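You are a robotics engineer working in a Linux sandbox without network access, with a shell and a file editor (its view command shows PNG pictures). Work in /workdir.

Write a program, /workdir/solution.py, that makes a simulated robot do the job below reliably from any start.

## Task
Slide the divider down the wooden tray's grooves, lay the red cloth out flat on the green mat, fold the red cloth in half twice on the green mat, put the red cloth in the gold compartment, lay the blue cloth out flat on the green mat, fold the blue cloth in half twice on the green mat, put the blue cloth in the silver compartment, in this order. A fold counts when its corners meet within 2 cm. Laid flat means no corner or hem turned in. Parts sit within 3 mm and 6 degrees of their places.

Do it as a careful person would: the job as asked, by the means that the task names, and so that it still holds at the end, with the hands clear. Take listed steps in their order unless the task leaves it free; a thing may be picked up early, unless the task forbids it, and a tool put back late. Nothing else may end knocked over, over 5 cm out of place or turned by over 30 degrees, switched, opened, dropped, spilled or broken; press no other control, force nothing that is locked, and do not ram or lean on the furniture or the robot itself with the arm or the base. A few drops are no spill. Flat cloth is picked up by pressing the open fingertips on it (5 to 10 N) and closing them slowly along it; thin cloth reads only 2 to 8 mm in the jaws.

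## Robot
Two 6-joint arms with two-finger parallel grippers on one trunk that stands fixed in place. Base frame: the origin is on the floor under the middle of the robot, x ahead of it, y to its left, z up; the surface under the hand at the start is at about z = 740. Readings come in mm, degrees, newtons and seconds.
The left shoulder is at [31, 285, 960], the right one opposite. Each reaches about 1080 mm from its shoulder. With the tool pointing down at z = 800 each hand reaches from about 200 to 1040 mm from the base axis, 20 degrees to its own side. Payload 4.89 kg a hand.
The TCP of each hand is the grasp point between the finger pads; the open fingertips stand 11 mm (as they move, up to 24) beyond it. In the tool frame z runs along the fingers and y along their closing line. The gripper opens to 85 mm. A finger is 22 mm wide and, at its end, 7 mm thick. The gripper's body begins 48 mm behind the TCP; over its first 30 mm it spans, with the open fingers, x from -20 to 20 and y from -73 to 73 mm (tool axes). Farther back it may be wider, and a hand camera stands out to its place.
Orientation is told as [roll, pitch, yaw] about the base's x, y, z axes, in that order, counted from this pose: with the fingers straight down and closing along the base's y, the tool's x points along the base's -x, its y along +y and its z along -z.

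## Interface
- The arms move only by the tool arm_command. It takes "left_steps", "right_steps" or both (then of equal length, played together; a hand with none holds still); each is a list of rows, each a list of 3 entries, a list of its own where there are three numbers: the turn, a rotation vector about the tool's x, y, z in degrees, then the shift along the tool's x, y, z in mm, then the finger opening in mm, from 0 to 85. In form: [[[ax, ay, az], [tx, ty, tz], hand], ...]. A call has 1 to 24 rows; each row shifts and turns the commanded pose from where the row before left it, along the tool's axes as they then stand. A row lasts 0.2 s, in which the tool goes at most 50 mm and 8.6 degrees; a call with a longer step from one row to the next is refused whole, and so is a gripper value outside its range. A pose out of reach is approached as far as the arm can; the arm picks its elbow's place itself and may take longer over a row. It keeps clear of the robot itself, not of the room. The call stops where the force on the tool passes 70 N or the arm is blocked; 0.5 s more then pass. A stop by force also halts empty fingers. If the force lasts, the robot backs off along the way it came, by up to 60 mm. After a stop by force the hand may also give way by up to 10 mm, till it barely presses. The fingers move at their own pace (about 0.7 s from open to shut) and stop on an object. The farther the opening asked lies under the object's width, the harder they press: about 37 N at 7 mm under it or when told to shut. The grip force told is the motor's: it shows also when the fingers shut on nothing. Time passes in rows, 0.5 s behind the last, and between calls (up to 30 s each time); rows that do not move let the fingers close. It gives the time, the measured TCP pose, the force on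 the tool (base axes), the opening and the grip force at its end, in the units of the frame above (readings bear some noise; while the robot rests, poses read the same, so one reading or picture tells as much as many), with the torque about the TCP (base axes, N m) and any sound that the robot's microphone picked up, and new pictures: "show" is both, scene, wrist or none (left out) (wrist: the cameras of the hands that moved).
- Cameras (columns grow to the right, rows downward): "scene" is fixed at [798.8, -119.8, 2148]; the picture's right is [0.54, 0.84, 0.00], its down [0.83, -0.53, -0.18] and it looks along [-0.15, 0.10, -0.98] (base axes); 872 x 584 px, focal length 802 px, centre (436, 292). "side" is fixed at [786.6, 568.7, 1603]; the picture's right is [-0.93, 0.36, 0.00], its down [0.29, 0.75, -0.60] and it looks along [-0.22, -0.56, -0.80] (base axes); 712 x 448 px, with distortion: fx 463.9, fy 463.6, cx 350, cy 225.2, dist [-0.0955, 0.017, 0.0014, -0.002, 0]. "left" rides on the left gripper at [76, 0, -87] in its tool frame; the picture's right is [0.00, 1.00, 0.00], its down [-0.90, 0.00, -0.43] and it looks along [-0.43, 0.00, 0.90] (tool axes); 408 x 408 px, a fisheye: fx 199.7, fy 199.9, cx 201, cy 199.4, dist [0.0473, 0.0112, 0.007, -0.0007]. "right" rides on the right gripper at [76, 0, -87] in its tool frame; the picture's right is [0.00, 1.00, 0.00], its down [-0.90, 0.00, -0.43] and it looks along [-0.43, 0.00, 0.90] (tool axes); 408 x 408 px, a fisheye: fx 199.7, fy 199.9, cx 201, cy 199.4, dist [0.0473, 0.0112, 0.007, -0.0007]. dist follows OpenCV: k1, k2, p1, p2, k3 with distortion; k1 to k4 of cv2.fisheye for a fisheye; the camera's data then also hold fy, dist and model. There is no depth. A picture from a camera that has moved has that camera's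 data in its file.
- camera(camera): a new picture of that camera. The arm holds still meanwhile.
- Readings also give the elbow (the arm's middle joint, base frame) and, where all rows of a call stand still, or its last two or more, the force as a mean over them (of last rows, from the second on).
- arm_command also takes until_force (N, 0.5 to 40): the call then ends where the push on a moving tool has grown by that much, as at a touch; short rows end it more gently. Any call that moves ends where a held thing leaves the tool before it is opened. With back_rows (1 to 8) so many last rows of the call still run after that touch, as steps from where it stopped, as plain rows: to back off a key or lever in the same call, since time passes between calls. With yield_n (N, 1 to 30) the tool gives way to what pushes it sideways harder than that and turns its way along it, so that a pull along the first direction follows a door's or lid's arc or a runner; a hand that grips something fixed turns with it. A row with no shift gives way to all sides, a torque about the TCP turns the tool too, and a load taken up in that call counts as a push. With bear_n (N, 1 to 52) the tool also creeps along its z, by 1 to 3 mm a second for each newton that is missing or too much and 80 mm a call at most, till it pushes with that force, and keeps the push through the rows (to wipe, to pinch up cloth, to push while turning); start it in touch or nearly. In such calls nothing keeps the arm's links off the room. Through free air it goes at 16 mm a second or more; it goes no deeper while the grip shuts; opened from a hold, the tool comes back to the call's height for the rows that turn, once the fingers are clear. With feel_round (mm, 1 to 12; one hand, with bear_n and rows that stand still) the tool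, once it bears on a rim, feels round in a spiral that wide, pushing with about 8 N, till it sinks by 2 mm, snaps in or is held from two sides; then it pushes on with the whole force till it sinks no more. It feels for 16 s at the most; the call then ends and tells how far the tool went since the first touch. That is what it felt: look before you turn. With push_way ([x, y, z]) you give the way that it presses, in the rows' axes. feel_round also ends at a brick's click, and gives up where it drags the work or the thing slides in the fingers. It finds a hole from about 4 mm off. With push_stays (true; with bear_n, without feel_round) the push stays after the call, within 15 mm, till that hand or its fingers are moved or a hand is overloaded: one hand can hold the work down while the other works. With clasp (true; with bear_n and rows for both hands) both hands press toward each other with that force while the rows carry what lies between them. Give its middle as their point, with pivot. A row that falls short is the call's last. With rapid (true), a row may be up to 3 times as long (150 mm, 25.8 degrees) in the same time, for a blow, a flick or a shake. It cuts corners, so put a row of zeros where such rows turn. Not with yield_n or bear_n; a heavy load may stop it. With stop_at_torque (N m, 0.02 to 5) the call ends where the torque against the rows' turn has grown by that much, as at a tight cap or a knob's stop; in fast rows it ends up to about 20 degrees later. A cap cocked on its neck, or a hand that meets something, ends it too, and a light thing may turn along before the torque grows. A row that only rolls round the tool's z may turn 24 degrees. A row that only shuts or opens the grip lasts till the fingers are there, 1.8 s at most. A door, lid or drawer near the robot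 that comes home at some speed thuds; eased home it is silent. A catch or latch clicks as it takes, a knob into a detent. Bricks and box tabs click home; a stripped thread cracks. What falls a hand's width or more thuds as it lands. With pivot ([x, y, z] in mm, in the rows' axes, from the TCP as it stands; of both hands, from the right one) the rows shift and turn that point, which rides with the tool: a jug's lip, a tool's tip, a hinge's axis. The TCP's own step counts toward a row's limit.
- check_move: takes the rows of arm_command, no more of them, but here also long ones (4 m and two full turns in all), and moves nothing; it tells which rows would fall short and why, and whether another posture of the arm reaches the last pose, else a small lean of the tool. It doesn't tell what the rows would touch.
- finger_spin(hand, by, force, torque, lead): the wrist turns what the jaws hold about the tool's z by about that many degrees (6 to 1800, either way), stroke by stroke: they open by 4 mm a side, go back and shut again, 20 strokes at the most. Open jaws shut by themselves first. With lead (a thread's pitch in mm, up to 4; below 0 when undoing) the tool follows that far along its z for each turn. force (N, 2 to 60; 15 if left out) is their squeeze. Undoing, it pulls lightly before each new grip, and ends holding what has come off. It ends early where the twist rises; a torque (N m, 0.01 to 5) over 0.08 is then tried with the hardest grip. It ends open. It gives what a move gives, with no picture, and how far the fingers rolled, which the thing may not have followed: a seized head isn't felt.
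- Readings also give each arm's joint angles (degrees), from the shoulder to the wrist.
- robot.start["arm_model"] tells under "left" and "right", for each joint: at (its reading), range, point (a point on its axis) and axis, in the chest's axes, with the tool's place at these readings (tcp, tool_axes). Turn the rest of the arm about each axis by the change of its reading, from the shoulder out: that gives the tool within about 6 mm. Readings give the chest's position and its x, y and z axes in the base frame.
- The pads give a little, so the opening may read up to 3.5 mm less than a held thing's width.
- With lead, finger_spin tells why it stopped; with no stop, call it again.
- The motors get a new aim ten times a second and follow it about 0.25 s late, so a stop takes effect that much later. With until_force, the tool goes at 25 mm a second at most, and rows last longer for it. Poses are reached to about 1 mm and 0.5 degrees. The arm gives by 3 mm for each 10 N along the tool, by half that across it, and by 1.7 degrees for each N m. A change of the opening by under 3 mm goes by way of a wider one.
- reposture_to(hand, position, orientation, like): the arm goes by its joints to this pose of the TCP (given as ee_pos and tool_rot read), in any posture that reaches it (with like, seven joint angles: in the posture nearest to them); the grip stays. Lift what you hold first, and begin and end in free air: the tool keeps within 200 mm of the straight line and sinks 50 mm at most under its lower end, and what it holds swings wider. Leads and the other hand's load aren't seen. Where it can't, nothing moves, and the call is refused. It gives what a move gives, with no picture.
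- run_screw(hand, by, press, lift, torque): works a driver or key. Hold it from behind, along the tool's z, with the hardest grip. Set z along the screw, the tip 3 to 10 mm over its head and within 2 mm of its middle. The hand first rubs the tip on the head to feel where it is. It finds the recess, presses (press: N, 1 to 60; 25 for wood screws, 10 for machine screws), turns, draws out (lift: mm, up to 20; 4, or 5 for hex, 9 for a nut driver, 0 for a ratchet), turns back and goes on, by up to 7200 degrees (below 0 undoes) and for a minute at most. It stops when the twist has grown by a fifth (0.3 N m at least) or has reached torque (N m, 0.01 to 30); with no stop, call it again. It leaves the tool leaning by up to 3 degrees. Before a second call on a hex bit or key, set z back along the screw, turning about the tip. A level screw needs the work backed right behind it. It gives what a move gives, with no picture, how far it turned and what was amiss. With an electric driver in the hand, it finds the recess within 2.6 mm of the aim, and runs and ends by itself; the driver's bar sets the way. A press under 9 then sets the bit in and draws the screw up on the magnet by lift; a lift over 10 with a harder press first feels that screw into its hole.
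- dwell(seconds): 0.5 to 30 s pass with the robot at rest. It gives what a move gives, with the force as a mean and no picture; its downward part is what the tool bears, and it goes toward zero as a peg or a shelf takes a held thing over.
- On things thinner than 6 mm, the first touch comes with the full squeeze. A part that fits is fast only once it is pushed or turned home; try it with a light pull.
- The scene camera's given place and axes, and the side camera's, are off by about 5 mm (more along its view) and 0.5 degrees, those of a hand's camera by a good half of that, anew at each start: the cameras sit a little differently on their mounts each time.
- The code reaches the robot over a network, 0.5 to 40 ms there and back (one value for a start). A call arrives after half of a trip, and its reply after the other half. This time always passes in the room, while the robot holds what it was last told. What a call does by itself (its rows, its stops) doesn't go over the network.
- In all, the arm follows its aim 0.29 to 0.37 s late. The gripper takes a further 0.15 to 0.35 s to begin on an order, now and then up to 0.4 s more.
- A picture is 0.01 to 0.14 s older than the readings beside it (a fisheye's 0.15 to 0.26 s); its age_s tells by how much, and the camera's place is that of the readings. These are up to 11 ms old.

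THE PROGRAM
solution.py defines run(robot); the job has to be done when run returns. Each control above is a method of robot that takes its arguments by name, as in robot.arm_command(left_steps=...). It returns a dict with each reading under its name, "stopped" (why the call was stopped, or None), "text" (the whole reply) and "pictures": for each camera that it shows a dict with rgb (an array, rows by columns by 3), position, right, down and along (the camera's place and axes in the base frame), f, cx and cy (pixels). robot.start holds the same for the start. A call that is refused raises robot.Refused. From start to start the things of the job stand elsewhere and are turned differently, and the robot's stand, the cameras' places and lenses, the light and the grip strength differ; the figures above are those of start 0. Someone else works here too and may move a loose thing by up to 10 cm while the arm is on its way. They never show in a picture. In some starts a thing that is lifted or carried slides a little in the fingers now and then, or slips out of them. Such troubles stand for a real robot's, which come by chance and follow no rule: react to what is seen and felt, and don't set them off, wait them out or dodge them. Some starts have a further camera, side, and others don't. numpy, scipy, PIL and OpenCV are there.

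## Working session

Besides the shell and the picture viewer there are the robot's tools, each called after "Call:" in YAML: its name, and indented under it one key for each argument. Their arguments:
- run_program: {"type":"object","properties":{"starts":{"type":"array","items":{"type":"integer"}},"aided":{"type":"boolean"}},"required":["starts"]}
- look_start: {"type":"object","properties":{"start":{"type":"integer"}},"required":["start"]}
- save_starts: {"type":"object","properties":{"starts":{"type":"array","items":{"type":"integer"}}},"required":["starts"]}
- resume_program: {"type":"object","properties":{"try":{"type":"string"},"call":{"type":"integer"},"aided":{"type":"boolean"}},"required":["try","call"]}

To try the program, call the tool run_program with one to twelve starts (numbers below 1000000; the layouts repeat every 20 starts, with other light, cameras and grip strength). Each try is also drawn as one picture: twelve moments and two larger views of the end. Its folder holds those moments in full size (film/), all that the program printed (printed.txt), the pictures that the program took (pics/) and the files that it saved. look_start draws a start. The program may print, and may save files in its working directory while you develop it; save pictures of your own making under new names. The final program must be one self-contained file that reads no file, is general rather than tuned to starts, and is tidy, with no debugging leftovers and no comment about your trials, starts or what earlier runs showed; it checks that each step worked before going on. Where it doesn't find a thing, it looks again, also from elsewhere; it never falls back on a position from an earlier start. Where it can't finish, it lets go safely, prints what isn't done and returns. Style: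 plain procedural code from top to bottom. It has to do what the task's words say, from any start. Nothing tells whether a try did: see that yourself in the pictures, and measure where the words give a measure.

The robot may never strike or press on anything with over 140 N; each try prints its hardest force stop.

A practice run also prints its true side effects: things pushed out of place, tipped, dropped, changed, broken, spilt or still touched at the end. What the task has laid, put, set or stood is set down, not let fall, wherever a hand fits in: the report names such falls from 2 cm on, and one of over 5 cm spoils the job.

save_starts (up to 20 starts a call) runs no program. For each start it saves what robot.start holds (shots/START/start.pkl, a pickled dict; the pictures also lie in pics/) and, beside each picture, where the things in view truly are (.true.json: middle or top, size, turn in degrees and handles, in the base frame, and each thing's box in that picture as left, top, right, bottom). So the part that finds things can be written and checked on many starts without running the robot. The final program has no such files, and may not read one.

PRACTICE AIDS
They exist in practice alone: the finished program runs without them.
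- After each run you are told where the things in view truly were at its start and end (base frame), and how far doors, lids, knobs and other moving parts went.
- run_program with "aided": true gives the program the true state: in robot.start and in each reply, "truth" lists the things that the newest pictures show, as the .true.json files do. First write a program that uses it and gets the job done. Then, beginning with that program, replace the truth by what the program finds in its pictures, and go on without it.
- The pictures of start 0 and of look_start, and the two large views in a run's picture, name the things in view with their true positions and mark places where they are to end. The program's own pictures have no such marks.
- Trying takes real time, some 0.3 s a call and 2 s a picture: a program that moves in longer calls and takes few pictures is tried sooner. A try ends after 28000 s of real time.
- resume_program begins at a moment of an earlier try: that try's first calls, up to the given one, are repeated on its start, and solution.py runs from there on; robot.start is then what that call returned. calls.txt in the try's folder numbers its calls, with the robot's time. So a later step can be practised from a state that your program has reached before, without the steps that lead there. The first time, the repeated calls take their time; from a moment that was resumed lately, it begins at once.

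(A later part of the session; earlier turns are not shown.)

```bash
cd /workdir; cat src/c_tray.py; cat vm.py; cat pl.py; cat T.py; cat build.sh; ls runs/012_start10; ls
```

```text
# ---------------------------------------------------------------- mat, tray and divider

TRAY = (348.0, 176.0)
RIM, FLOOR, WALL = 39.0, 4.0, 6.0
DIVIDER = (163.0, 5.0, 46.0)
DIVIDER_TOP = 49.0              # as it stands in its block


def mat_in(picture):
    patches = outlines(coloured(picture, top_view(picture, AHEAD, 550, 0), 'green'), AHEAD, 60000)
    return bounding_box(max(patches, key=area))[0] if patches else None


def feel_mat():
    """Touches the mat with the shut fingers to learn its height."""
    hand = 'left'
    move({hand: [(at(state['mat'], state['z'] + TIP + 40), None, 0)]}, rest=2)
    if move({hand: [shifted(hand, z=-70)]}, step=4, until_force=3):
        state['z'] = place_of(hand)[2] - TIP + 0.3 * state['reply'][hand + '_wrist_force'][2]
    log('MAT Z', state['z'])  #dbg
    move({hand: [shifted(hand, z=90)]})


def tray_in(picture):
    """Middle and long direction of the wooden frame that fits the tray best."""
    wood = coloured(picture, top_view(picture, AHEAD, 600, RIM / 2), 'wood').astype(np.float32)
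    wood = cv2.resize(wood[:-1, :-1], (300, 300), interpolation=cv2.INTER_AREA)
    grid = np.dstack(np.meshgrid(*[np.arange(-220, 221, 4)] * 2, indexing='ij'))
    best, best_score = None, 0.4
    for turn in range(-90, 90, 3):
        way = heading(turn)
        out = np.maximum(np.abs(grid @ way) - TRAY[0] / 2, np.abs(grid @ across(way)) - TRAY[1] / 2) + WALL / 2
        frame, beside = np.abs(out) < 5, np.abs(np.abs(out) - 30) < 5
        score = cv2.filter2D(wood, -1, frame / frame.sum() - beside / beside.sum(), borderType=cv2.BORDER_CONSTANT)
        if score.max() > best_score:
            cell = np.array(np.unravel_index(score.argmax(), score.shape))
            best, best_score = (AHEAD + 4 * cell - 598, way), score.max()
    log('TRAY SCORE', best_score)  #dbg
    return best


def wood_edge(picture, middle, outward, stations, reach, height):
    """The straight line at which wood ends, sought at stations along an edge through middle; or None."""
    steps = np.arange(-reach, reach, 0.25)
    view = plane_view(picture, middle, across(outward), stations, -steps, height)
    wood = coloured(picture, view, 'wood')
    change = np.linalg.norm(gaussian_filter1d(view, 2, axis=1, order=1), axis=2)
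    points = []
    for station, is_wood, steep in zip(stations, wood, change):
        ends = np.nonzero(is_wood[:-1] & ~is_wood[1:])[0]
        ends = [end for end in ends if 6 < end < len(steps) - 8 and is_wood[end - 6:end].all()]
        if ends:
            k = ends[0] - 6 + np.argmax(steep[ends[0] - 6:ends[0] + 7])
            points.append(middle + station * across(outward) + steps[k] * outward)
    points = np.array(points)
    for limit in (6, 3, 1.5, 0.8):
        if len(points) < 0.3 * len(stations):
            return None
        x, y, x0, y0 = cv2.fitLine(points.astype(np.float32), cv2.DIST_L1, 0, 0.01, 0.01).ravel()
        points = points[np.abs((points - [x0, y0]) @ across([x, y])) < limit]
    return fit_line(points) if len(points) > 1 else None


def measure_tray(picture, middle, way):
    """The tray's exact middle and direction from its rim, seen from above; or None."""
    for reach in (20, 6):
        lines = []
        for k in range(4):
            outward, half = turned(way, 90 * k), TRAY[1 - k % 2] / 2 - 12
            lines.append(wood_edge(picture, middle + outward * TRAY[k % 2] / 2, outward,
                                   np.arange(-half, half, 1.5), reach, RIM))
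        if any(line is None for line in lines):
            return None
        a, b, c, d = [crossing(lines[k - 1], lines[k]) for k in range(4)]
        middle, way = crossing((a, c - a), (b, d - b)), unit(a + b - c - d)
    size = np.array([distance(a + b, c + d), distance(a + d, b + c)]) / 2
    log('TRAY', middle, angle_of(way), size)  #dbg
    return (middle, way) if np.abs(size / TRAY - 1).max() < 0.04 else None


def read_labels(picture, middle, way):
    """1 if the gold compartment lies along way, -1 if against it, else None. GOLD is the stouter word."""
    slenderness = []
    for sign in (1, -1):
        grey = plane_view(picture, middle + sign * way * TRAY[0] / 4, way,
                          np.arange(-55.0, 55), np.arange(-66.0, 66), FLOOR)[..., 1]
        ink = np.argwhere(grey < 0.68 * cv2.dilate(cv2.blur(grey, (5, 5)), np.ones((21, 21))))
        if len(ink) < 150:
            return None
        extent = np.diff(np.percentile(ink, [2, 98], axis=0), axis=0)
        slenderness.append(extent.max() / extent.min())
    log('LABELS', slenderness)  #dbg
    return None if max(slenderness) < 1.12 * min(slenderness) else 1 if slenderness[0] < slenderness[1] else -1


def hand_yaw(way):
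    """Yaw at which the left hand's fingers close across way."""
    return wrap(angle_of(way), 180, -80)


def locate_tray():
    """Finds the tray and keeps it with its direction from the gold to the silver compartment."""
    for height in (150, 190, 130):
        rough = search(tray_in)
        if rough is None:
            return False
        yaw = hand_yaw(across(rough[1]))
        picture = view_from('left', rough[0] + heading(yaw) * 50, height, yaw)
        save(picture, 'tray')  #dbg
        tray = measure_tray(picture, *rough)
        gold = tray and read_labels(picture, *tray)
        if gold:
            state['tray'] = (tray[0], -gold * tray[1])
            return True
    return False


def divider_in(picture):
    """Rough middle and direction of the divider's top edge: the slim piece of wood nearest to the mat."""
    found = []
    wood = coloured(picture, top_view(picture, state['mat'], 480, DIVIDER_TOP), 'wood')
    for outline in outlines(wood, state['mat'], 500):
        hull = cv2.convexHull(outline.astype(np.float32))[:, 0].astype(float)
        spans = np.linalg.norm(hull[:, None] - hull, axis=2)
        a, b = hull[list(np.unravel_index(spans.argmax(), spans.shape))]
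        if abs(spans.max() - DIVIDER[0]) < 30 and bounding_box(outline)[3] < 90:
            found.append(((a + b) / 2, unit(a - b)))
    found = [bar for bar in found if distance(bar[0], state['mat']) < 420]
    return min(found, key=lambda bar: distance(bar[0], state['mat']), default=None)


def measure_divider(picture, middle, way, stations, height):
    """Middle and direction of the divider's top edge, seen end-on from over the end that lies against way."""
    sides = [wood_edge(picture, middle, sign * across(way), -sign * stations, 14, height) for sign in (1, -1)]
    if any(side is None for side in sides):
        return None
    way = unit(sum(side[1] * np.sign(side[1] @ way) for side in sides))
    a, b = [crossing(side, (middle, across(way))) for side in sides]
    middle = (a + b) / 2
    end = wood_edge(picture, middle - way * DIVIDER[0] / 2, -way, np.linspace(-1.2, 1.2, 7), 25, height)
    log('BAR', 'width', distance(a, b), 'end', end and end[0])  #dbg
    if end is None or not 3 < distance(a, b) < 12:
        return None
    return middle + way * ((end[0] - middle) @ way + DIVIDER[0] / 2), way


ENDS = np.r_[-76:-50, 50:76].astype(float)


def pick_divider():
    """Takes the standing divider by the middle of its top edge."""
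    hand, aim = 'left', None
    for _ in range(8):
        aim = aim or search(divider_in)
        if aim is None:
            return False
        yaw = hand_yaw(aim[1])
        picture = view_from(hand, aim[0], DIVIDER_TOP + 60, yaw)
        save(picture, 'divider')  #dbg
        seen = measure_divider(picture, aim[0], heading(yaw), ENDS, DIVIDER_TOP)
        log('DIVIDER', seen and seen[0], seen and angle_of(seen[1]), *[(t['centre'], t['yaw']) for t in [truth('dark divider')] if t])  #dbg
        if seen is None or distance(seen[0], aim[0]) > 4 or abs(seen[1] @ across(aim[1])) > 0.03:
            aim = seen or divider_in(picture)
            continue
        grasp = at(seen[0], state['z'] + DIVIDER_TOP)
        move({hand: [(grasp + [0, 0, 35], down(hand_yaw(seen[1])), 30)]})
        if not move({hand: [(grasp, None, None)]}, step=5, rest=2, until_force=8):
            move({hand: [(None, None, 10), (None, None, 0)]}, rest=2)
            if 1 < opening_of(hand) < 8:
                move({hand: [shifted(hand, z=20)]}, step=8)
                move({hand: [shifted(hand, z=35)]})
                if opening_of(hand) > 1:
                    return True
        move({hand: [(None, None, 30), shifted(hand, z=90)]})
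        aim = None
    return False


def divider_pose(point, offset, height, yaw, pitch=0.0):
    """Waypoint that brings a point of the held divider, given in the tool frame, to offset and height."""
    axes = tilted(across(heading(yaw)), -pitch) @ down(yaw)
    return at(offset, state['z'] + height) - axes @ point, axes, None


def insert_divider():
    """Sets the held divider's near corner between the walls, levels it and slides it down to the floor."""
    hand = 'left'
    for _ in range(4):
        middle, way = state['tray']
        yaw = hand_yaw(across(way))
        move({hand: [(at(middle - way * 25, state['z'] + RIM + DIVIDER[2] + 22), down(yaw), None)]}, step=35, rest=3)
        picture = snap(hand)
        save(picture, 'hover')  #dbg
        tray = measure_tray(picture, middle, way)
        log('HELD', opening_of(hand), *[(t['centre'], t['yaw'], t['tilt']) for t in [truth('dark divider'), truth('wooden cloth tray')] if t])  #dbg
        if opening_of(hand) < 1:
            return False
        if tray is None:
            rough = tray_in(picture)
            if rough is not None:
                state['tray'] = (rough[0], rough[1] * np.sign(rough[1] @ way))
            continue
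        state['tray'] = middle, way = tray
        yaw = hand_yaw(across(way))
        along = heading(yaw)
        corner = np.array([DIVIDER[0] / 2, 0, DIVIDER[2] - 7])
        wall = middle - along * (TRAY[1] / 2 - WALL)
        move({hand: [divider_pose(corner, wall + along * 4, RIM + 12, yaw, 5)]}, step=20, rest=1)
        if not move({hand: [divider_pose(corner, wall + along * 4, RIM, yaw, 5)]}, step=4, rest=1, until_force=5):
            move({hand: [divider_pose(corner, wall - along * 1.0, RIM, yaw, 5)]}, step=2, rest=1)
            level = [divider_pose(corner, wall - along * 1.5, RIM, yaw, pitch) for pitch in (4, 3, 2, 1, 0)]
            if not move({hand: level}, rest=1, until_force=6):
                move({hand: [divider_pose(corner, wall - along * 1.0, FLOOR + 7 - 6, yaw)]}, step=4, until_force=12)
        depth = place_of(hand)[2] - DIVIDER[2] - state['z'] - FLOOR
        log('DEPTH', depth)  #dbg
        if depth < 8:
            move({hand: [(None, None, 30)]}, rest=1)
            move({hand: [shifted(hand, z=60)]}, step=20)
            return True
        move({hand: [(at(place_of(hand), state['z'] + RIM + DIVIDER[2] + 22), None, None)]}, step=15)
    return False


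def divider_seated():
    """Checks that the divider stands across the tray's middle, and presses it home."""
    hand = 'left'
    middle, way = state['tray']
    yaw = hand_yaw(across(way))
    picture = view_from(hand, middle, 120, yaw)
    save(picture, 'seated')  #dbg
    state['tray'] = middle, way = measure_tray(picture, middle, way) or state['tray']
    bar = measure_divider(picture, middle, heading(yaw), np.arange(-62.0, 62), FLOOR + DIVIDER[2])
    if bar is None or abs((bar[0] - middle) @ way) > 3 or abs(bar[1] @ way) > 0.04:
        return False
    top = state['z'] + FLOOR + DIVIDER[2] + TIP
    move({hand: [(at(middle, top + 14), down(yaw + 90), 0)]}, rest=1)
    touched = move({hand: [(at(middle, top - 9), None, None)]}, step=3, until_force=12)
    proud = place_of(hand)[2] - top
    log('PROUD', touched is not None, proud)  #dbg
    move({hand: [shifted(hand, z=60)]})
    return bool(touched) and proud < 2.5


def fit_divider():
    for _ in range(3):
        if pick_divider() and insert_divider() and divider_seated():
            return True
        let_go()
    return False
import sys,glob,cv2,numpy as np
# vm.py run size lo hi [starts]: one row of top views per start
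run,size=sys.argv[1],int(sys.argv[2]); lo=int(sys.argv[3]) if len(sys.argv)>3 else 0; hi=int(sys.argv[4]) if len(sys.argv)>4 else 99
only=[int(x) for x in sys.argv[5].split(',')] if len(sys.argv)>5 else None
rows=[]
for d in sorted(glob.glob(f'runs/{run}'),key=lambda d:int(d.split('start')[1].split('_')[0])):
    if only and int(d.split('start')[1].split('_')[0]) not in only: continue
    ims=[cv2.resize(cv2.imread(f)[65:-85,75:-75],(size,size),interpolation=cv2.INTER_AREA) for f in sorted(glob.glob(d+'/v*.png'))[lo:hi]]
    if ims:
        cv2.putText(ims[0],d.split('start')[1],(2,size-6),0,0.6,(0,255,255),2); rows.append(np.hstack(ims))
W=max(r.shape[1] for r in rows)
cv2.imwrite('pics/a.png',np.vstack([cv2.copyMakeBorder(r,0,0,0,W-r.shape[1],0) for r in rows]))
import glob,re,sys
for f in sorted(glob.glob(f'runs/{sys.argv[1]}/log.txt'),key=lambda d:int(d.split('start')[1].split('/')[0].split('_')[0])):
    out=[]
    for l in open(f):
        if 'MOUNT' in l and len(sys.argv)>2: out.append('M'+l.split(None,3)[3].strip())
        if 'LOOK' in l: out.append('|'+l.split()[3])
        if 'PINCH' in l: out.append(l.split('PINCH')[1].strip().replace(' ',''))
        if 'SMOOTH' in l: out.append('S')
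        if 'left the tool' in l: out.append('SLIP')
        elif 'out of reach' in l: out.append('REACH')
        elif 'EXTRA' in l and 'stopped' in l and 'grown' not in l and 'touch' not in l: out.append('STOP:'+l.split('EXTRA')[1][10:70].strip())
        if 'Traceback' in l: out.append('CRASH')
    print(f.split('start')[1].split('/')[0],' '.join(out))
import pickle,glob,numpy as np,cv2
import solution as S
S.state.update(z=741.0,reply={'clock':0},missed=[],mat=np.array([614.,15.]),mount={},truth=[])
S.log=lambda *a: print(*[S.short(x) for x in a])
class R:
    def camera(s,camera): return dict(pictures={camera:s.p})
S.state['robot']=R()
def arr(p,e=None):
    S.state['robot'].p=p; q=S.snap('x')
    if e is not None: q['position']=q['position']+S.tool_frame(q)[1]@e
    return q
def load(f):
    d=pickle.load(open(f,'rb')); d['pic']=arr(d['pic'])
    if 'colour' in d:
        o=S.outlines(S.coloured(d['pic'],S.top_view(d['pic'],d['xy'],280,2),d['colour']),d['xy'],3000)
        d['o']=min(o,key=lambda o:S.distance(o.mean(0),d['xy'])) if o else None
    return d
#!/bin/bash
cd /workdir/src && cat a_base.py dbg.py "$@" > ../solution.py && python3 -m py_compile ../solution.py && echo built
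c01_hung_left.png
c02_hung_right.png
c03_packet_left.png
c04_packet_right.png
c05_hung_left.png
c06_hung_right.png
calls.txt
film
film.png
log.txt
pics
printed.txt
s01_search_mat_in.pkl
s02_search_tray_in.pkl
s03_tray.pkl
s04_search_divider_in.pkl
s05_divider.pkl
s06_divider.pkl
s07_hover.pkl
s08_seated.pkl
s09_search_cloth_in.pkl
s10_edge.pkl
s11_over.pkl
s12_search_cloth_in.pkl
s13_search_cloth_in.pkl
solution.py
v01.pkl
v01.png
v02.pkl
v02.png
v03.pkl
v03.png
v04.pkl
v04.png
v05.pkl
v05.png
v06.pkl
v06.png
v07.pkl
v07.png
v08.pkl
v08.png
v09.pkl
v09.png
v10.pkl
v10.png
v11.pkl
v11.png
v12.pkl
v12.png
v13.pkl
v13.png
v14.pkl
v14.png
v15.pkl
v15.png
v16.pkl
v16.png
v17.pkl
v17.png
v18.pkl
v18.png
v19.pkl
v19.png
v20.pkl
v20.png
v21.pkl
v21.png
v22.pkl
v22.png
v23.pkl
v23.png
v24.pkl
v24.png
v25.pkl
v25.png
v26.pkl
v26.png
v27.pkl
v27.png
v28.pkl
v28.png
v29.pkl
v29.png
v30.pkl
v30.png
v31.pkl
v31.png
v32.pkl
v32.png
T.py
__pycache__
build.sh
dev
mock.py
mont.py
pics
pl.py
runs
shots
solution.py
src
start0
summ.py
vm.py
```

```bash
cd /workdir; cut -c1-260 runs/012_start8/log.txt
```

```text
   2.3 move 8 real 2 | l e[-3, 0, -2] p[691.6, 0.5, 1088.3] r[0, 0, 0] f[0, 1, 0] o85.3 g0 | r e[0, -2, 0] p[519.6, -422.0, 1000.1] r[0, 0, 45] f[0, 0, 1] o85.3 g0
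   2.3 SEARCH mat_in left 0 [611.9, 14.7]
   5.8 move 12 real 3 | r e[0, -1, 0] p[612.2, 14.0, 850.5] r[0, 0, 45] f[0, 0, 1] o85.3 g0 | l e[-2, -2, 0] p[518.2, 417.5, 1000.0] r[0, 0, -45] f[0, 1, 0] o85.3 g0
   5.8 MOUNT right [2.3, -1.8, 0.8]
   8.9 move 12 real 2 | l e[-1, -2, -1] p[610.7, 12.9, 848.6] r[0, 0, -45] f[-1, 0, 0] o85.3 g0 | r e[0, -1, 2] p[520.1, -421.2, 1001.8] r[0, 0, 45] f[0, 0, 0] o85.3 g0
   8.9 MOUNT left [0.512, 0.09, 0.372]
  10.9 move 3 real 2 | l e[0, 0, -2] p[612.3, 15.0, 803.4] r[0, 0, -45] f[0, 0, 0] o0.0 g22
  13.9 move 18 real 4 | l e[-1, 0, 30] p[611.1, 14.5, 765.4] r[0, 0, -45] f[0, 0, 1] o0.0 g22 EXTRA stopped in row 12 (left hand): the force on the tool changed by as much as was asked; the commanded pose now lies on the row's line, as far along as the tool go
  13.9 MAT Z 740.6
  14.9 move 2 real 1 | l e[0, 0, 1] p[611.6, 14.8, 856.4] r[0, 0, -45] f[0, 1, 0] o0.0 g22
  17.1 move 8 real 2 | l e[0, 1, 0] p[694.9, 0.9, 1090.9] r[0, 0, 0] f[-1, 0, -1] o85.3 g0 | r e[0, -1, 2] p[520.0, -421.3, 1001.8] r[0, 0, 45] f[0, 0, 0] o85.3 g0
  17.1 TRAY SCORE 0.9990000128746033
  17.1 SEARCH tray_in left 0 [[616.0, 338.0], [1.0, 0.0]]
  21.5 move 13 real 3 | l e[2, 0, -2] p[617.6, 288.0, 888.2] r[0, 0, -90] f[0, 0, 0] o85.3 g0 | r e[0, -1, 2] p[520.0, -421.2, 1001.8] r[0, 0, 45] f[0, 0, 0] o85.3 g0
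  21.5 TRAY [614.2, 331.0] -0.295 [346.7, 175.5]
  21.5 LABELS [5.3, 4.2]
  24.9 move 13 real 3 | l e[0, -2, 2] p[695.1, -1.6, 1092.2] r[0, 0, 0] f[0, 0, 0] o85.3 g0 | r e[0, -2, 2] p[519.9, -421.5, 1001.8] r[0, 0, 45] f[0, -1, 0] o85.3 g0
  24.9 SEARCH divider_in left 0 [[850.6, 183.8], [0.334, -0.943]]
  28.1 move 11 real 3 | l e[2, -1, 1] p[852.9, 182.9, 850.4] r[0, 0, -71] f[0, 0, 0] o85.3 g0 | r e[0, -1, 2] p[520.0, -421.2, 1001.8] r[0, 0, 45] f[0, -1, -1] o85.3 g0
  28.1 BAR width 3.7 end [826.9, 264.1]
  28.1 DIVIDER [862.9, 191.0] -63.8 [[862.0, 191.0, 767.0], -64.0]
  29.4 move 3 real 1 | l e[1, -1, 0] p[864.3, 189.8, 849.7] r[0, 0, -64] f[0, 0, 0] o85.3 g0 | r e[0, -1, 2] p[520.1, -421.2, 1001.8] r[0, 0, 45] f[0, -1, 0] o85.3 g0
  29.4 BAR width 4.9 end [827.1, 264.4]
  29.4 DIVIDER [862.3, 190.9] -64.4 [[862.0, 191.0, 767.0], -64.0]
  31.0 move 1 real 1 | l e[1, -1, -1] p[863.5, 190.4, 823.8] r[0, 0, -64] f[0, 0, 0] o29.9 g0
  33.5 move 9 real 3 | l e[0, -1, 0] p[862.6, 190.4, 789.7] r[0, 0, -64] f[0, 0, 0] o29.9 g0
  35.5 move 4 real 2 | l e[0, -1, 0] p[862.6, 190.4, 789.7] r[0, 0, -64] f[0, -1, 0] o4.9 g27
  36.8 move 3 real 2 | l e[1, -2, 0] p[863.1, 189.4, 809.3] r[0, 0, -64] f[-1, -1, 0] o4.9 g28
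  37.6 move 1 real 2 | l e[1, -2, 0] p[863.7, 189.1, 844.6] r[0, 0, -64] f[-1, 0, -1] o4.9 g27
  40.6 move 12 real 4 | l e[3, -2, 0] p[591.8, 329.4, 847.2] r[0, 0, -90] f[0, -1, -1] o4.9 g28
  40.6 TRAY [614.1, 331.3] -0.345 [347.0, 174.9]
  40.6 HELD 4.9 [[592.0, 330.0, 824.0], -90.0, 0] [[614.0, 330.0, 760.0], -90.0, 0]
  42.0 move 3 real 2 | l e[2, 0, 1] p[616.1, 331.2, 838.1] r[0, -5, -90] f[-1, 0, -1] o4.9 g28
  43.4 move 4 real 2 | l e[1, 0, 1] p[615.4, 331.5, 826.7] r[0, -5, -91] f[0, 0, 4] o5.0 g27
  44.9 move 4 real 2 | l e[1, 0, -1] p[615.0, 336.7, 825.0] r[0, -5, -90] f[0, -1, 2] o4.8 g27
  46.7 move 6 real 2 | l e[1, 0, -1] p[615.1, 333.2, 817.7] r[0, 0, -90] f[-1, 0, 0] o4.8 g27
  48.2 move 9 real 2 | l e[1, 0, 25] p[615.4, 332.8, 809.5] r[0, 0, -90] f[1, -1, -4] o4.8 g27 EXTRA stopped in row 5 (left hand): the force on the tool changed by as much as was asked; the commanded pose now lies on the row's line, as far along as the tool go
  48.2 DEPTH 18.9
  49.5 move 3 real 3 | l e[0, 1, 2] p[615.6, 333.9, 849.6] r[0, 0, -90] f[0, 0, -3] o4.8 g27
  50.9 move 4 real 2 | l e[0, 2, 1] p[589.6, 333.4, 848.9] r[0, 0, -90] f[0, 1, 0] o4.8 g27
  50.9 TRAY [614.3, 340.2] -0.178 [347.0, 175.0]
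  50.9 HELD 4.8 [[589.0, 334.0, 827.0], -90.0, 6] [[614.0, 339.0, 760.0], -90.0, 0]
  52.3 move 3 real 2 | l e[-1, 1, 2] p[613.6, 341.3, 839.4] r[0, -5, -90] f[-1, 0, -1] o4.8 g27
  53.7 move 4 real 2 | l e[-1, 1, 3] p[613.7, 341.5, 828.2] r[0, -5, -90] f[-1, 0, -1] o4.8 g28
  55.1 move 4 real 2 | l e[0, 0, 3] p[614.0, 345.5, 828.3] r[0, -5, -90] f[-1, -1, -1] o4.8 g27
  57.0 move 6 real 2 | l e[-1, 0, 2] p[613.4, 342.3, 821.1] r[0, 0, -90] f[0, 0, 1] o4.8 g27
  58.9 move 9 real 2 | l e[0, -1, 21] p[614.0, 341.0, 806.1] r[0, 0, -90] f[1, 0, 0] o5.2 g27 EXTRA stopped in row 7 (left hand): the force on the tool changed by as much as was asked; the commanded pose now lies on the row's line, as far along as the tool got
  58.9 DEPTH 15.5
  60.1 move 3 real 2 | l e[0, 1, 0] p[613.6, 342.4, 847.2] r[0, 0, -90] f[0, 0, 0] o4.5 g27
  61.6 move 4 real 2 | l e[1, 0, 0] p[590.0, 340.3, 847.3] r[0, -1, -90] f[0, 1, 0] o4.5 g27
  61.6 TRAY [613.6, 339.4] -0.304 [346.9, 174.8]
  61.6 HELD 4.5 [[590.0, 341.0, 827.0], -91.0, 12] [[614.0, 338.0, 760.0], -90.0, 0]
  63.0 move 3 real 2 | l e[-2, 1, -1] p[612.0, 340.6, 836.3] r[0, -5, -90] f[0, 0, 0] o4.5 g28
  64.4 move 4 real 2 | l e[0, 1, 0] p[613.4, 340.3, 825.1] r[0, -5, -90] f[0, 0, 0] o4.5 g27
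  65.9 move 4 real 3 | l e[0, 1, -1] p[613.6, 345.3, 824.7] r[0, -5, -90] f[0, 0, 0] o4.5 g27
  67.7 move 6 real 2 | l e[1, 1, -1] p[614.7, 342.6, 817.7] r[0, 0, -90] f[-1, 0, 0] o4.5 g28
  69.5 move 9 real 2 | l e[1, 0, 21] p[614.3, 341.3, 805.9] r[0, 0, -90] f[0, 0, 1] o4.5 g27 EXTRA stopped in row 6 (left hand): the force on the tool changed by as much as was asked; the commanded pose now lies on the row's line, as far along as the tool got
  69.5 DEPTH 15.3
  70.8 move 3 real 3 | l e[-1, -1, -1] p[613.2, 340.4, 846.7] r[0, 0, -90] f[0, 0, 0] o4.5 g27
  72.2 move 4 real 2 | l e[-1, 0, 0] p[587.4, 339.6, 847.5] r[0, 0, -90] f[0, -1, 0] o4.5 g28
  72.2 TRAY [612.9, 339.5] -0.436 [347.3, 175.0]
  72.2 HELD 4.5 [[587.0, 341.0, 827.0], -91.0, 13] [[613.0, 338.0, 760.0], -90.0, 0]
  73.6 move 3 real 2 | l e[-1, -1, 0] p[612.2, 339.1, 837.9] r[0, -5, -90] f[0, -1, 0] o4.5 g27
  75.1 move 4 real 2 | l e[0, 0, 1] p[612.4, 339.4, 826.4] r[0, -5, -90] f[1, -1, 0] o4.5 g27
  76.5 move 4 real 2 | l e[0, 1, 1] p[612.5, 345.2, 826.3] r[0, -5, -90] f[0, 0, 0] o4.5 g27
  78.4 move 6 real 2 | l e[-1, 0, 0] p[612.1, 341.6, 819.1] r[0, 0, -90] f[0, -1, 0] o4.5 g27
  80.2 move 9 real 3 | l e[-1, -1, 21] p[612.3, 340.2, 805.9] r[0, 0, -90] f[0, -1, 1] o4.5 g27 EXTRA stopped in row 6 (left hand): the force on the tool changed by as much as was asked; the commanded pose now lies on the row's line, as far along as the tool g
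  80.2 DEPTH 15.3
  81.4 move 3 real 2 | l e[0, 2, 0] p[612.5, 341.7, 847.9] r[0, 0, -90] f[0, 0, 0] o4.5 g27
  84.1 move 14 real 3 | l e[0, 2, 25] p[612.2, 341.8, 806.0] r[0, 0, -90] f[0, 1, 0] o4.5 g28 EXTRA stopped in row 11 (left hand): the force on the tool changed by as much as was asked; the commanded pose now lies on the row's line, as far along as the tool go
  85.5 move 2 real 1 | l e[0, 0, 0] p[612.2, 341.8, 806.0] r[0, 0, -90] f[0, 0, 0] o19.8 g0
  88.0 move 9 real 3 | l e[0, -1, -1] p[519.9, 418.8, 999.1] r[0, 0, -45] f[0, 0, 0] o19.8 g0 | r e[0, -1, 2] p[520.0, -421.2, 1001.8] r[0, 0, 45] f[0, 0, 0] o85.3 g0
  91.0 move 12 real 2 | l e[-5, 1, 0] p[690.0, 1.0, 1090.8] r[0, 0, 0] f[0, 0, 0] o85.0 g0 | r e[0, -1, 2] p[520.0, -421.3, 1001.8] r[0, 0, 45] f[0, 0, 0] o85.3 g0
  91.0 SEARCH divider_in left 0 None
  94.5 move 12 real 3 | r e[0, -1, 2] p[695.1, -201.3, 1092.9] r[0, 0, 0] f[0, 0, -2] o85.3 g0 | l e[-2, 0, 2] p[518.5, 420.2, 1001.9] r[0, 0, -45] f[0, 0, -1] o85.0 g0
  94.5 SEARCH divider_in right -200 None
  97.6 move 9 real 3 | l e[-2, -2, 0] p[693.1, 248.0, 1090.7] r[0, 0, 0] f[0, -1, 0] o85.0 g0 | r e[1, 0, 4] p[520.7, -419.6, 1003.8] r[0, 0, 45] f[-1, 0, 0] o85.3 g0
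  97.6 SEARCH divider_in left 250 None
  99.8 move 6 real 2 | l e[0, -1, 0] p[520.5, 419.2, 1000.3] r[0, 0, -45] f[0, 1, 0] o85.0 g0 | r e[1, 1, 4] p[520.8, -419.4, 1003.8] r[0, 0, 45] f[-1, 0, 0] o85.3 g0
  99.8 SEARCH divider_in scene 0 None
 101.3 move 2 real 1 | l e[1, -1, 0] p[520.7, 419.1, 1000.1] r[0, 0, -45] f[0, -1, 0] o85.0 g0 | r e[1, 0, 4] p[520.8, -419.7, 1003.7] r[0, 0, 45] f[1, 1, -1] o85.3 g0
 104.4 move 12 real 2 | l e[-2, 0, 1] p[692.7, 0.4, 1092.0] r[0, 0, 0] f[0, 0, 1] o85.0 g0 | r e[1, 0, 4] p[520.8, -419.9, 1003.7] r[0, 0, 45] f[0, 0, 0] o85.3 g0
 104.4 SEARCH divider_in left 0 None
 107.8 move 12 real 2 | r e[0, 0, 2] p[694.9, -200.5, 1092.4] r[0, 0, 0] f[0, 0, 0] o85.3 g0 | l e[-2, -1, 0] p[517.5, 419.2, 1000.0] r[0, 0, -45] f[-1, 0, -1] o85.0 g0
 107.8 SEARCH divider_in right -200 None
 110.7 move 9 real 2 | l e[-1, -2, 2] p[693.9, 247.8, 1092.5] r[0, 0, 0] f[-1, 0, 0] o85.0 g0 | r e[0, 2, 3] p[519.9, -417.8, 1003.1] r[0, 0, 45] f[0, -1, 0] o85.3 g0
 110.7 SEARCH divider_in left 250 None
 113.0 move 6 real 2 | l e[-3, -2, 0] p[517.0, 417.7, 999.9] r[0, 0, -45] f[0, 1, 0] o85.0 g0 | r e[0, 2, 3] p[519.7, -417.8, 1003.2] r[0, 0, 45] f[1, 0, 0] o85.3 g0
 113.0 SEARCH divider_in scene 0 None
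 114.5 move 2 real 1 | l e[-3, -2, 0] p[517.1, 417.6, 999.9] r[0, 0, -45] f[0, 0, 0] o85.0 g0 | r e[0, 2, 3] p[519.8, -417.9, 1003.1] r[0, 0, 45] f[0, 0, 0] o85.3 g0
 115.5 move 2 real 1 | l e[-3, -2, 0] p[517.1, 417.6, 999.9] r[0, 0, -45] f[0, 0, 0] o85.0 g0 | r e[0, 2, 3] p[519.8, -417.9, 1003.1] r[0, 0, 45] f[0, 0, 1] o85.3 g0
```

```bash
cd /workdir; python3 pl.py '012_*'; python3 vm.py '012_*' 130 0 15 9,10,11,12,13,14,15
```

```text
8 STOP:n row 12 (left hand): the force on the tool changed by as mu STOP:n row 5 (left hand): the force on the tool changed by as muc STOP:n row 7 (left hand): the force on the tool changed by as muc STOP:n row 6 (left hand): the force on the tool changed by as muc STOP:n row 6 (left hand): the force on the tool changed by as muc STOP:n row 11 (left hand): the force on the tool changed by as mu
9 STOP:n row 13 (left hand): the force on the tool changed by as mu STOP:n row 9 (left hand): the force on the tool changed by as muc STOP:n row 8 (left hand): the force on the tool changed by as muc |it0 |pile [1.7] |it1 [8.5,0.0] |it2 [1.1,2.7] STOP:n row 1 (left hand): the force on the tool changed by as muc |it3 [2.0,1.8] STOP:n row 1 (left hand): the force on the tool changed by as muc |it4 [2.0,2.1] STOP:n row 1 (left hand): the force on the tool changed by as muc |it5 [1.9,1.7] STOP:n row 1 (left hand): the force on the tool changed by as muc |it6 [1.6,2.3] STOP:n row 1 (left hand): the force on the tool changed by as muc |it7 [1.8,1.5] STOP:n row 1 (left hand): the force on the tool changed by as muc |it8 [1.9,3.4] STOP:n row 1 (left hand): the force on the tool changed by as muc |it9 [1.8,1.8] STOP:n row 1 (left hand): the force on the tool changed by as muc |it10 [2.0,2.4] STOP:n row 1 (left hand): the force on the tool changed by as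 muc |it11 [2.0,2.3] STOP:n row 1 (left hand): the force on the tool changed by as muc |it12 [1.8,2.9] STOP:n row 1 (left hand): the force on the tool changed by as muc |it13 [2.4,1.6] STOP:n row 1 (left hand): the force on the tool changed by as muc |it14 [2.4,2.1] STOP:n row 1 (left hand): the force on the tool changed by as muc |it15 [2.0,0.0] |it16 [2.4,1.9] STOP:n row 1 (left hand): the force on the tool changed by as muc |it17 [2.0,2.0] STOP:n row 1 (left hand): the force on the tool changed by as muc |it18 [2.0,1.1] STOP:n row 1 (right hand): the force on the tool changed by as mu |it19 [1.7,3.4] STOP:n row 1 (left hand): the force on the tool changed by as muc |it20 [2.2,1.6] STOP:n row 1 (left hand): the force on the tool changed by as muc |it21 [2.1,1.7] STOP:n row 1 (left hand): the force on the tool changed by as muc CRASH
10 STOP:n row 13 (left hand): the force on the tool changed by as mu STOP:n row 9 (left hand): the force on the tool changed by as muc STOP:n row 8 (left hand): the force on the tool changed by as muc |it0 |pile [1.6] |it1 [1.9,1.6] |it2 S |it3 [1.3,1.7] SLIP |once |it0 [1.6,1.8] |it1 [1.7,2.0] |it2 S |it3 [1.6,0.0] |once |it0 [1.7,2.0] |it1 [1.7,1.5] |once |it0 [1.5,1.6] |it1 S |it2 [1.6,1.7] |once [1.6,2.1] |again [2.9,3.0] |stowed |it0 |pile [0.0] |it1 |pile [1.9] |it2 [1.8,2.3] STOP:n row 1 (left hand): the force on the tool changed by as muc |it3 [2.0,2.1] STOP:n row 1 (left hand): the force on the tool changed by as muc |it4 [1.5,1.4] STOP:n row 1 (left hand): the force on the tool changed by as muc |it5 [1.8,2.0] STOP:n row 1 (left hand): the force on the tool changed by as muc |it6 [1.6,2.4] STOP:n row 1 (left hand): the force on the tool changed by as muc |it7 [2.0,1.9] STOP:n row 1 (left hand): the force on the tool changed by as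 muc |it8 [1.5,1.4] STOP:n row 1 (left hand): the force on the tool changed by as muc |it9 [1.8,2.1] CRASH
11 STOP:n row 13 (left hand): the force on the tool changed by as mu STOP:n row 9 (left hand): the force on the tool changed by as muc STOP:n row 8 (left hand): the force on the tool changed by as muc |it0 |pile [2.1] |it1 [2.2,2.4] STOP:n row 2 (left hand): the force on the tool changed by as muc |it2 [1.8,2.0] |it3 S |it4 [1.8,1.9] STOP:n row 1 (left hand): the force on the tool changed by as muc |it5 S |it6 [1.9,1.9] |once |it0 [2.0,1.7] |it1 [1.9,0.0] |it2 [1.9,2.0] STOP:n row 1 (left hand): the force on the tool changed by as muc |it3 [2.0,1.8] |it4 [2.0,1.8] |it5 [2.0,2.1] STOP:n row 1 (left hand): the force on the tool changed by as muc |it6 [2.1,2.0] |it7 [1.9,2.1] STOP:n row 1 (left hand): the force on the tool changed by as muc |it8 [1.9,1.8] |it9 S |it10 [2.3,2.1] |it11 S |it12 [1.9,2.1] |it13 S |it14 [2.0,1.8] |once |it0 [3.1,1.7] |it1 [0.2,2.0] |it2 [2.1,2.0] |it3 [2.0,2.0] |it4 [2.0,1.9] |it5 S |it6 [2.0,2.1] CRASH
12 STOP:n row 12 (left hand): the force on the tool changed by as mu SLIP STOP:n row 9 (left hand): the force on the tool changed by as muc STOP:n row 8 (left hand): the force on the tool changed by as muc |it0 |pile [2.0] |it1 [2.2,1.2] STOP:n row 1 (left hand): the force on the tool changed by as muc |it2 [1.9,1.4] STOP:n row 1 (left hand): the force on the tool changed by as muc |it3 S |it4 [1.3,0.0] |once |it0 [2.0,1.8] |it1 [2.0,1.7] STOP:n row 1 (left hand): the force on the tool changed by as muc |it2 S |it3 [0.0,1.9] |once |it0 [2.2,2.1] |it1 S |it2 [1.8,0.2] |once |it0 [2.2,1.5] |it1 [2.0,1.9] |it2 S |it3 [0.0,1.6] |once |it0 [2.0,2.4] |it1 [1.9,2.1] |it2 S |it3 [1.9,2.3] |it4 S |it5 [1.3,1.8] SLIP |once |it0 [2.0,2.1] STOP:n row 1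 (left hand): the force on the tool changed by as muc |it1 [2.2,2.3] |it2 [1.5,0.0] |once
13 STOP:n row 13 (left hand): the force on the tool changed by as mu STOP:n row 3 (left hand): the force on the tool changed by as muc STOP:n row 9 (left hand): the force on the tool changed by as muc STOP:n row 8 (left hand): the force on the tool changed by as muc |it0 |pile [2.4] |it1 [1.5,0.6] |it2 [2.2,1.7] STOP:n row 3 (left hand): the force on the tool changed by as muc |it3 [1.9,0.4] |it4 [1.8,1.9] STOP:n row 1 (left hand): the force on the tool changed by as muc |it5 S |it6 [2.0,1.9] |it7 [2.4,2.1] |it8 [2.1,2.0] |it9 S |it10 [0.0,0.0] |once |it0 [2.2,2.1] |it1 S |it2 [1.8,2.0] |it3 [1.9,1.8] |it4 S |it5 [2.0,0.0] |it6 [8.5,2.1] |it7 S |it8 [1.9,1.3] |once [0.3,0.1] |again |it0 [1.6,1.9] |it1 [2.1,2.0] |it2 S |it3 [1.7,1.8] |once [2.5,2.6] |again SLIP [3.2,3.8] |stowed |it0 |pile [1.5] CRASH
14 STOP:n row 12 (left hand): the force on the tool changed by as mu STOP:n row 9 (left hand): the force on the tool changed by as muc STOP:n row 8 (left hand): the force on the tool changed by as muc |it0 |pile [3.0] |it1 [2.0,1.7] STOP:n row 2 (right hand): the force on the tool changed by as mu |it2 [0.9,1.6] SLIP |it3 [2.1,1.7] STOP:n row 1 (right hand): the force on the tool changed by as mu |it4 [1.9,1.5] |it5 S |it6 [1.5,1.5] |once |it0 [1.9,2.0] |it1 [1.7,1.6] |once |it0 [1.5,1.5] |it1 [1.8,2.0] |it2 [1.3,0.1] |once |it0 [1.9,1.6] |it1 [0.6,1.2] |once |it0 [1.8,1.5] |it1 [1.1,1.6] SLIP |once [2.1,2.2] |again [1.9,2.1] |stowed |it0 |pile [2.3] |it1 [1.8,1.4] STOP:n row 1 (left hand): the force on the tool changed by as muc |it2 [1.7,1.8] STOP:n row 1 (left hand): the force on the tool changed by as muc |it3 [0.2,1.5] |it4 [2.1,2.0] STOP:n row 1 (left hand): the force on the tool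 changed by as muc |it5 [1.7,1.4] CRASH
15 STOP:n row 13 (left hand): the force on the tool changed by as mu STOP:n row 9 (left hand): the force on the tool changed by as muc STOP:n row 8 (left hand): the force on the tool changed by as muc |it0 |pile [2.0] |it1 [1.5,2.2] STOP:n row 1 (left hand): the force on the tool changed by as muc |it2 [2.0,1.1] STOP:n row 1 (left hand): the force on the tool changed by as muc |it3 S |it4 [1.7,1.9] |it5 S |it6 [1.7,0.0] |once |it0 [1.8,0.2] |it1 [2.0,2.0] |it2 S |it3 [2.0,1.5] |once |it0 [1.6,1.7] |it1 [1.4,1.9] |it2 S |it3 [1.8,1.4] |it4 S |it5 [1.9,1.7] |it6 S |it7 [2.0,1.7] |once [0.1,3.2] |again |it0 [1.8,3.0] |it1 [1.3,1.7] STOP:n row 1 (left hand): the force on the tool changed by as muc |it2 [1.4,0.0] |it3 [2.1,1.5] STOP:n row 1 (left hand): the force on the tool changed by as muc |it4 [2.1,1.9] STOP:n row 1 (right hand): the force on the tool changed by as mu |it5 [1.8,2.1] STOP:n row 1 (left hand): the force on the tool changed by as muc |it6 [2.0,1.7] STOP:n row 1 (left hand): the force on the tool changed by as muc |it7 [1.9,1.6] STOP:n row 1 (left hand): the force on the tool changed by as muc |it8 [1.7,1.9] STOP:n row 1 (left hand): the force on the tool changed by as muc CRASH
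16 STOP:n row 13 (left hand): the force on the tool changed by as mu STOP:n row 9 (left hand): the force on the tool changed by as muc STOP:n row 8 (left hand): the force on the tool changed by as muc |it0 |pile [2.4] |it1 [1.7,2.5] STOP:n row 2 (left hand): the force on the tool changed by as muc |it2 [1.4] |it3 [2.1] |it4 [2.1] |it5 [1.6] |it6 [1.7] |it7 [1.6,2.0] STOP:n row 1 (left hand): the force on the tool changed by as muc |it8 [8.5] |it9 [1.6,1.6] STOP:n row 1 (left hand): the force on the tool changed by as muc |it10 [2.0,1.6] STOP:n row 1 (left hand): the force on the tool changed by as muc |it11 [1.9] |it12 [2.8,2.1] STOP:n row 1 (left hand): the force on the tool changed by as muc |it13 [1.4,2.6] STOP:n row 1 (left hand): the force on the tool changed by as muc |it14 [1.2] |it15 [1.6] |it16 [1.5] |it17 [1.6] |it18 [1.8] |it19 [2.1] |it20 [1.6] |it21 [2.5] |it22 [1.5,1.4] STOP:n row 1 (left hand): the force on the tool changed by as muc |it23 [2.1,2.2] STOP:n row 1 (left hand): the force on the tool changed by as muc CRASH
17 STOP:n row 12 (left hand): the force on the tool changed by as mu STOP:n row 9 (left hand): the force on the tool changed by as muc STOP:n row 8 (left hand): the force on the tool changed by as muc |it0 |pile [2.2] |it1 [1.8,2.6] STOP:n row 1 (left hand): the force on the tool changed by as muc |it2 [1.9,1.7] STOP:n row 1 (left hand): the force on the tool changed by as muc |it3 [2.2,1.9] |it4 [3.8,1.7] |once |it0 [1.8,1.9] |it1 [2.4,0.1] |it2 [1.9,1.6] |it3 [1.7,0.0] |once |it0 [2.1,1.0] |it1 S |it2 [2.1,1.7] |it3 S |it4 [0.0,1.5] |once |it0 [2.0,0.9] |it1 S |it2 [2.0,1.8] |it3 S |it4 [1.2,2.0] SLIP |once |it0 [0.0,2.2] |it1 [1.5,2.0] STOP:n row 1 (left hand): the force on the tool changed by as muc |it2 [2.2,2.1] |it3 S |it4 [0.1,2.0]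 |it5 [1.4,2.0] |it6 S |it7 [2.0,1.4] |once [1.9,4.0] |again |it0 [0.0,1.1] |it1 [0.0,2.2] CRASH
18 STOP:n row 13 (left hand): the force on the tool changed by as mu STOP:n row 9 (left hand): the force on the tool changed by as muc STOP:n row 8 (left hand): the force on the tool changed by as muc |it0 |pile [1.7] |it1 [2.0,1.8] STOP:n row 1 (left hand): the force on the tool changed by as muc |it2 [2.8,8.7] STOP:n row 1 (left hand): the force on the tool changed by as muc |it3 [0.2,1.9] |it4 [2.1,8.2] |it5 [1.3,1.6] |it6 [3.8,2.1] STOP:n row 1 (left hand): the force on the tool changed by as muc |it7 [2.2] |it8 [2.1,2.2] STOP:n row 2 (left hand): the force on the tool changed by as muc |it9 [1.4,4.3] SLIP |it10 [1.8] |it11 [1.5,1.3] STOP:n row 2 (right hand): the force on the tool changed by as mu |it12 [1.6,2.0] STOP:n row 1 (left hand): the force on the tool changed by as muc |it13 S |it14 [0.2,2.1] |it15 [1.7,1.9] STOP:n row 1 (left hand): the force on the tool changed by as muc |it16 S |it17 [2.3,2.0] |it18 [1.9,1.9] STOP:n row 1 (left hand): the force on the tool changed by as muc |it19 [0.0,2.1] |it20 [1.6,1.8] STOP:n row 1 (left hand): the force on the tool changed by as muc |it21 S |it22 [2.0,1.9] |it23 [1.4,2.2] STOP:n row 1 (left hand): the force on the tool changed by as muc
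19 STOP:n row 13 (left hand): the force on the tool changed by as mu STOP:n row 9 (left hand): the force on the tool changed by as muc STOP:n row 8 (left hand): the force on the tool changed by as muc |it0 |pile [2.6] |it1 [1.6,2.4] STOP:n row 1 (left hand): the force on the tool changed by as muc |it2 [0.0,8.3] |it3 [8.4,1.5] STOP:n row 1 (left hand): the force on the tool changed by as muc |it4 [1.9,1.5] STOP:n row 1 (left hand): the force on the tool changed by as muc |it5 [1.7,1.8] STOP:n row 1 (left hand): the force on the tool changed by as muc |it6 [1.8,1.9] STOP:n row 1 (left hand): the force on the tool changed by as muc |it7 [2.0,0.8] |it8 [1.5,2.0] STOP:n row 1 (left hand): the force on the tool changed by as muc |it9 [1.5,1.9] STOP:n row 1 (left hand): the force on the tool changed by as muc |it10 [1.7,1.8] STOP:n row 1 (left hand): the force on the tool changed by as muc |it11 [1.6,2.1] STOP:n row 1 (left hand): the force on the tool changed by as muc |it12 [0.1,1.9] |it13 [1.9,7.9] STOP:n row 1 (left hand): the force on the tool changed by as muc |it14 [1.6,1.9] STOP:n row 1 (right hand): the force on the tool changed by as mu |it15 [1.9,2.0] STOP:n row 1 (left hand): the force on the tool changed by as muc |it16 S |it17 [1.7,2.9] STOP:n row 1 (left hand): the force on the tool changed by as muc |it18 [1.6,1.6] STOP:n row 1 (left hand): the force on the tool changed by as muc |it19 [2.1,2.4] STOP:n row 1 (left hand): the force on the tool changed by as muc |it20 [1.5,1.6] STOP:n row 1 (left hand): the force on the tool changed by as muc |it21 S |it22 [1.7,1.9] STOP:n row 1 (left hand): the force on the tool changed by as muc |it23 [2.3,2.7] STOP:n row 1 (left hand): the force on the tool changed by as muc CRASH
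```

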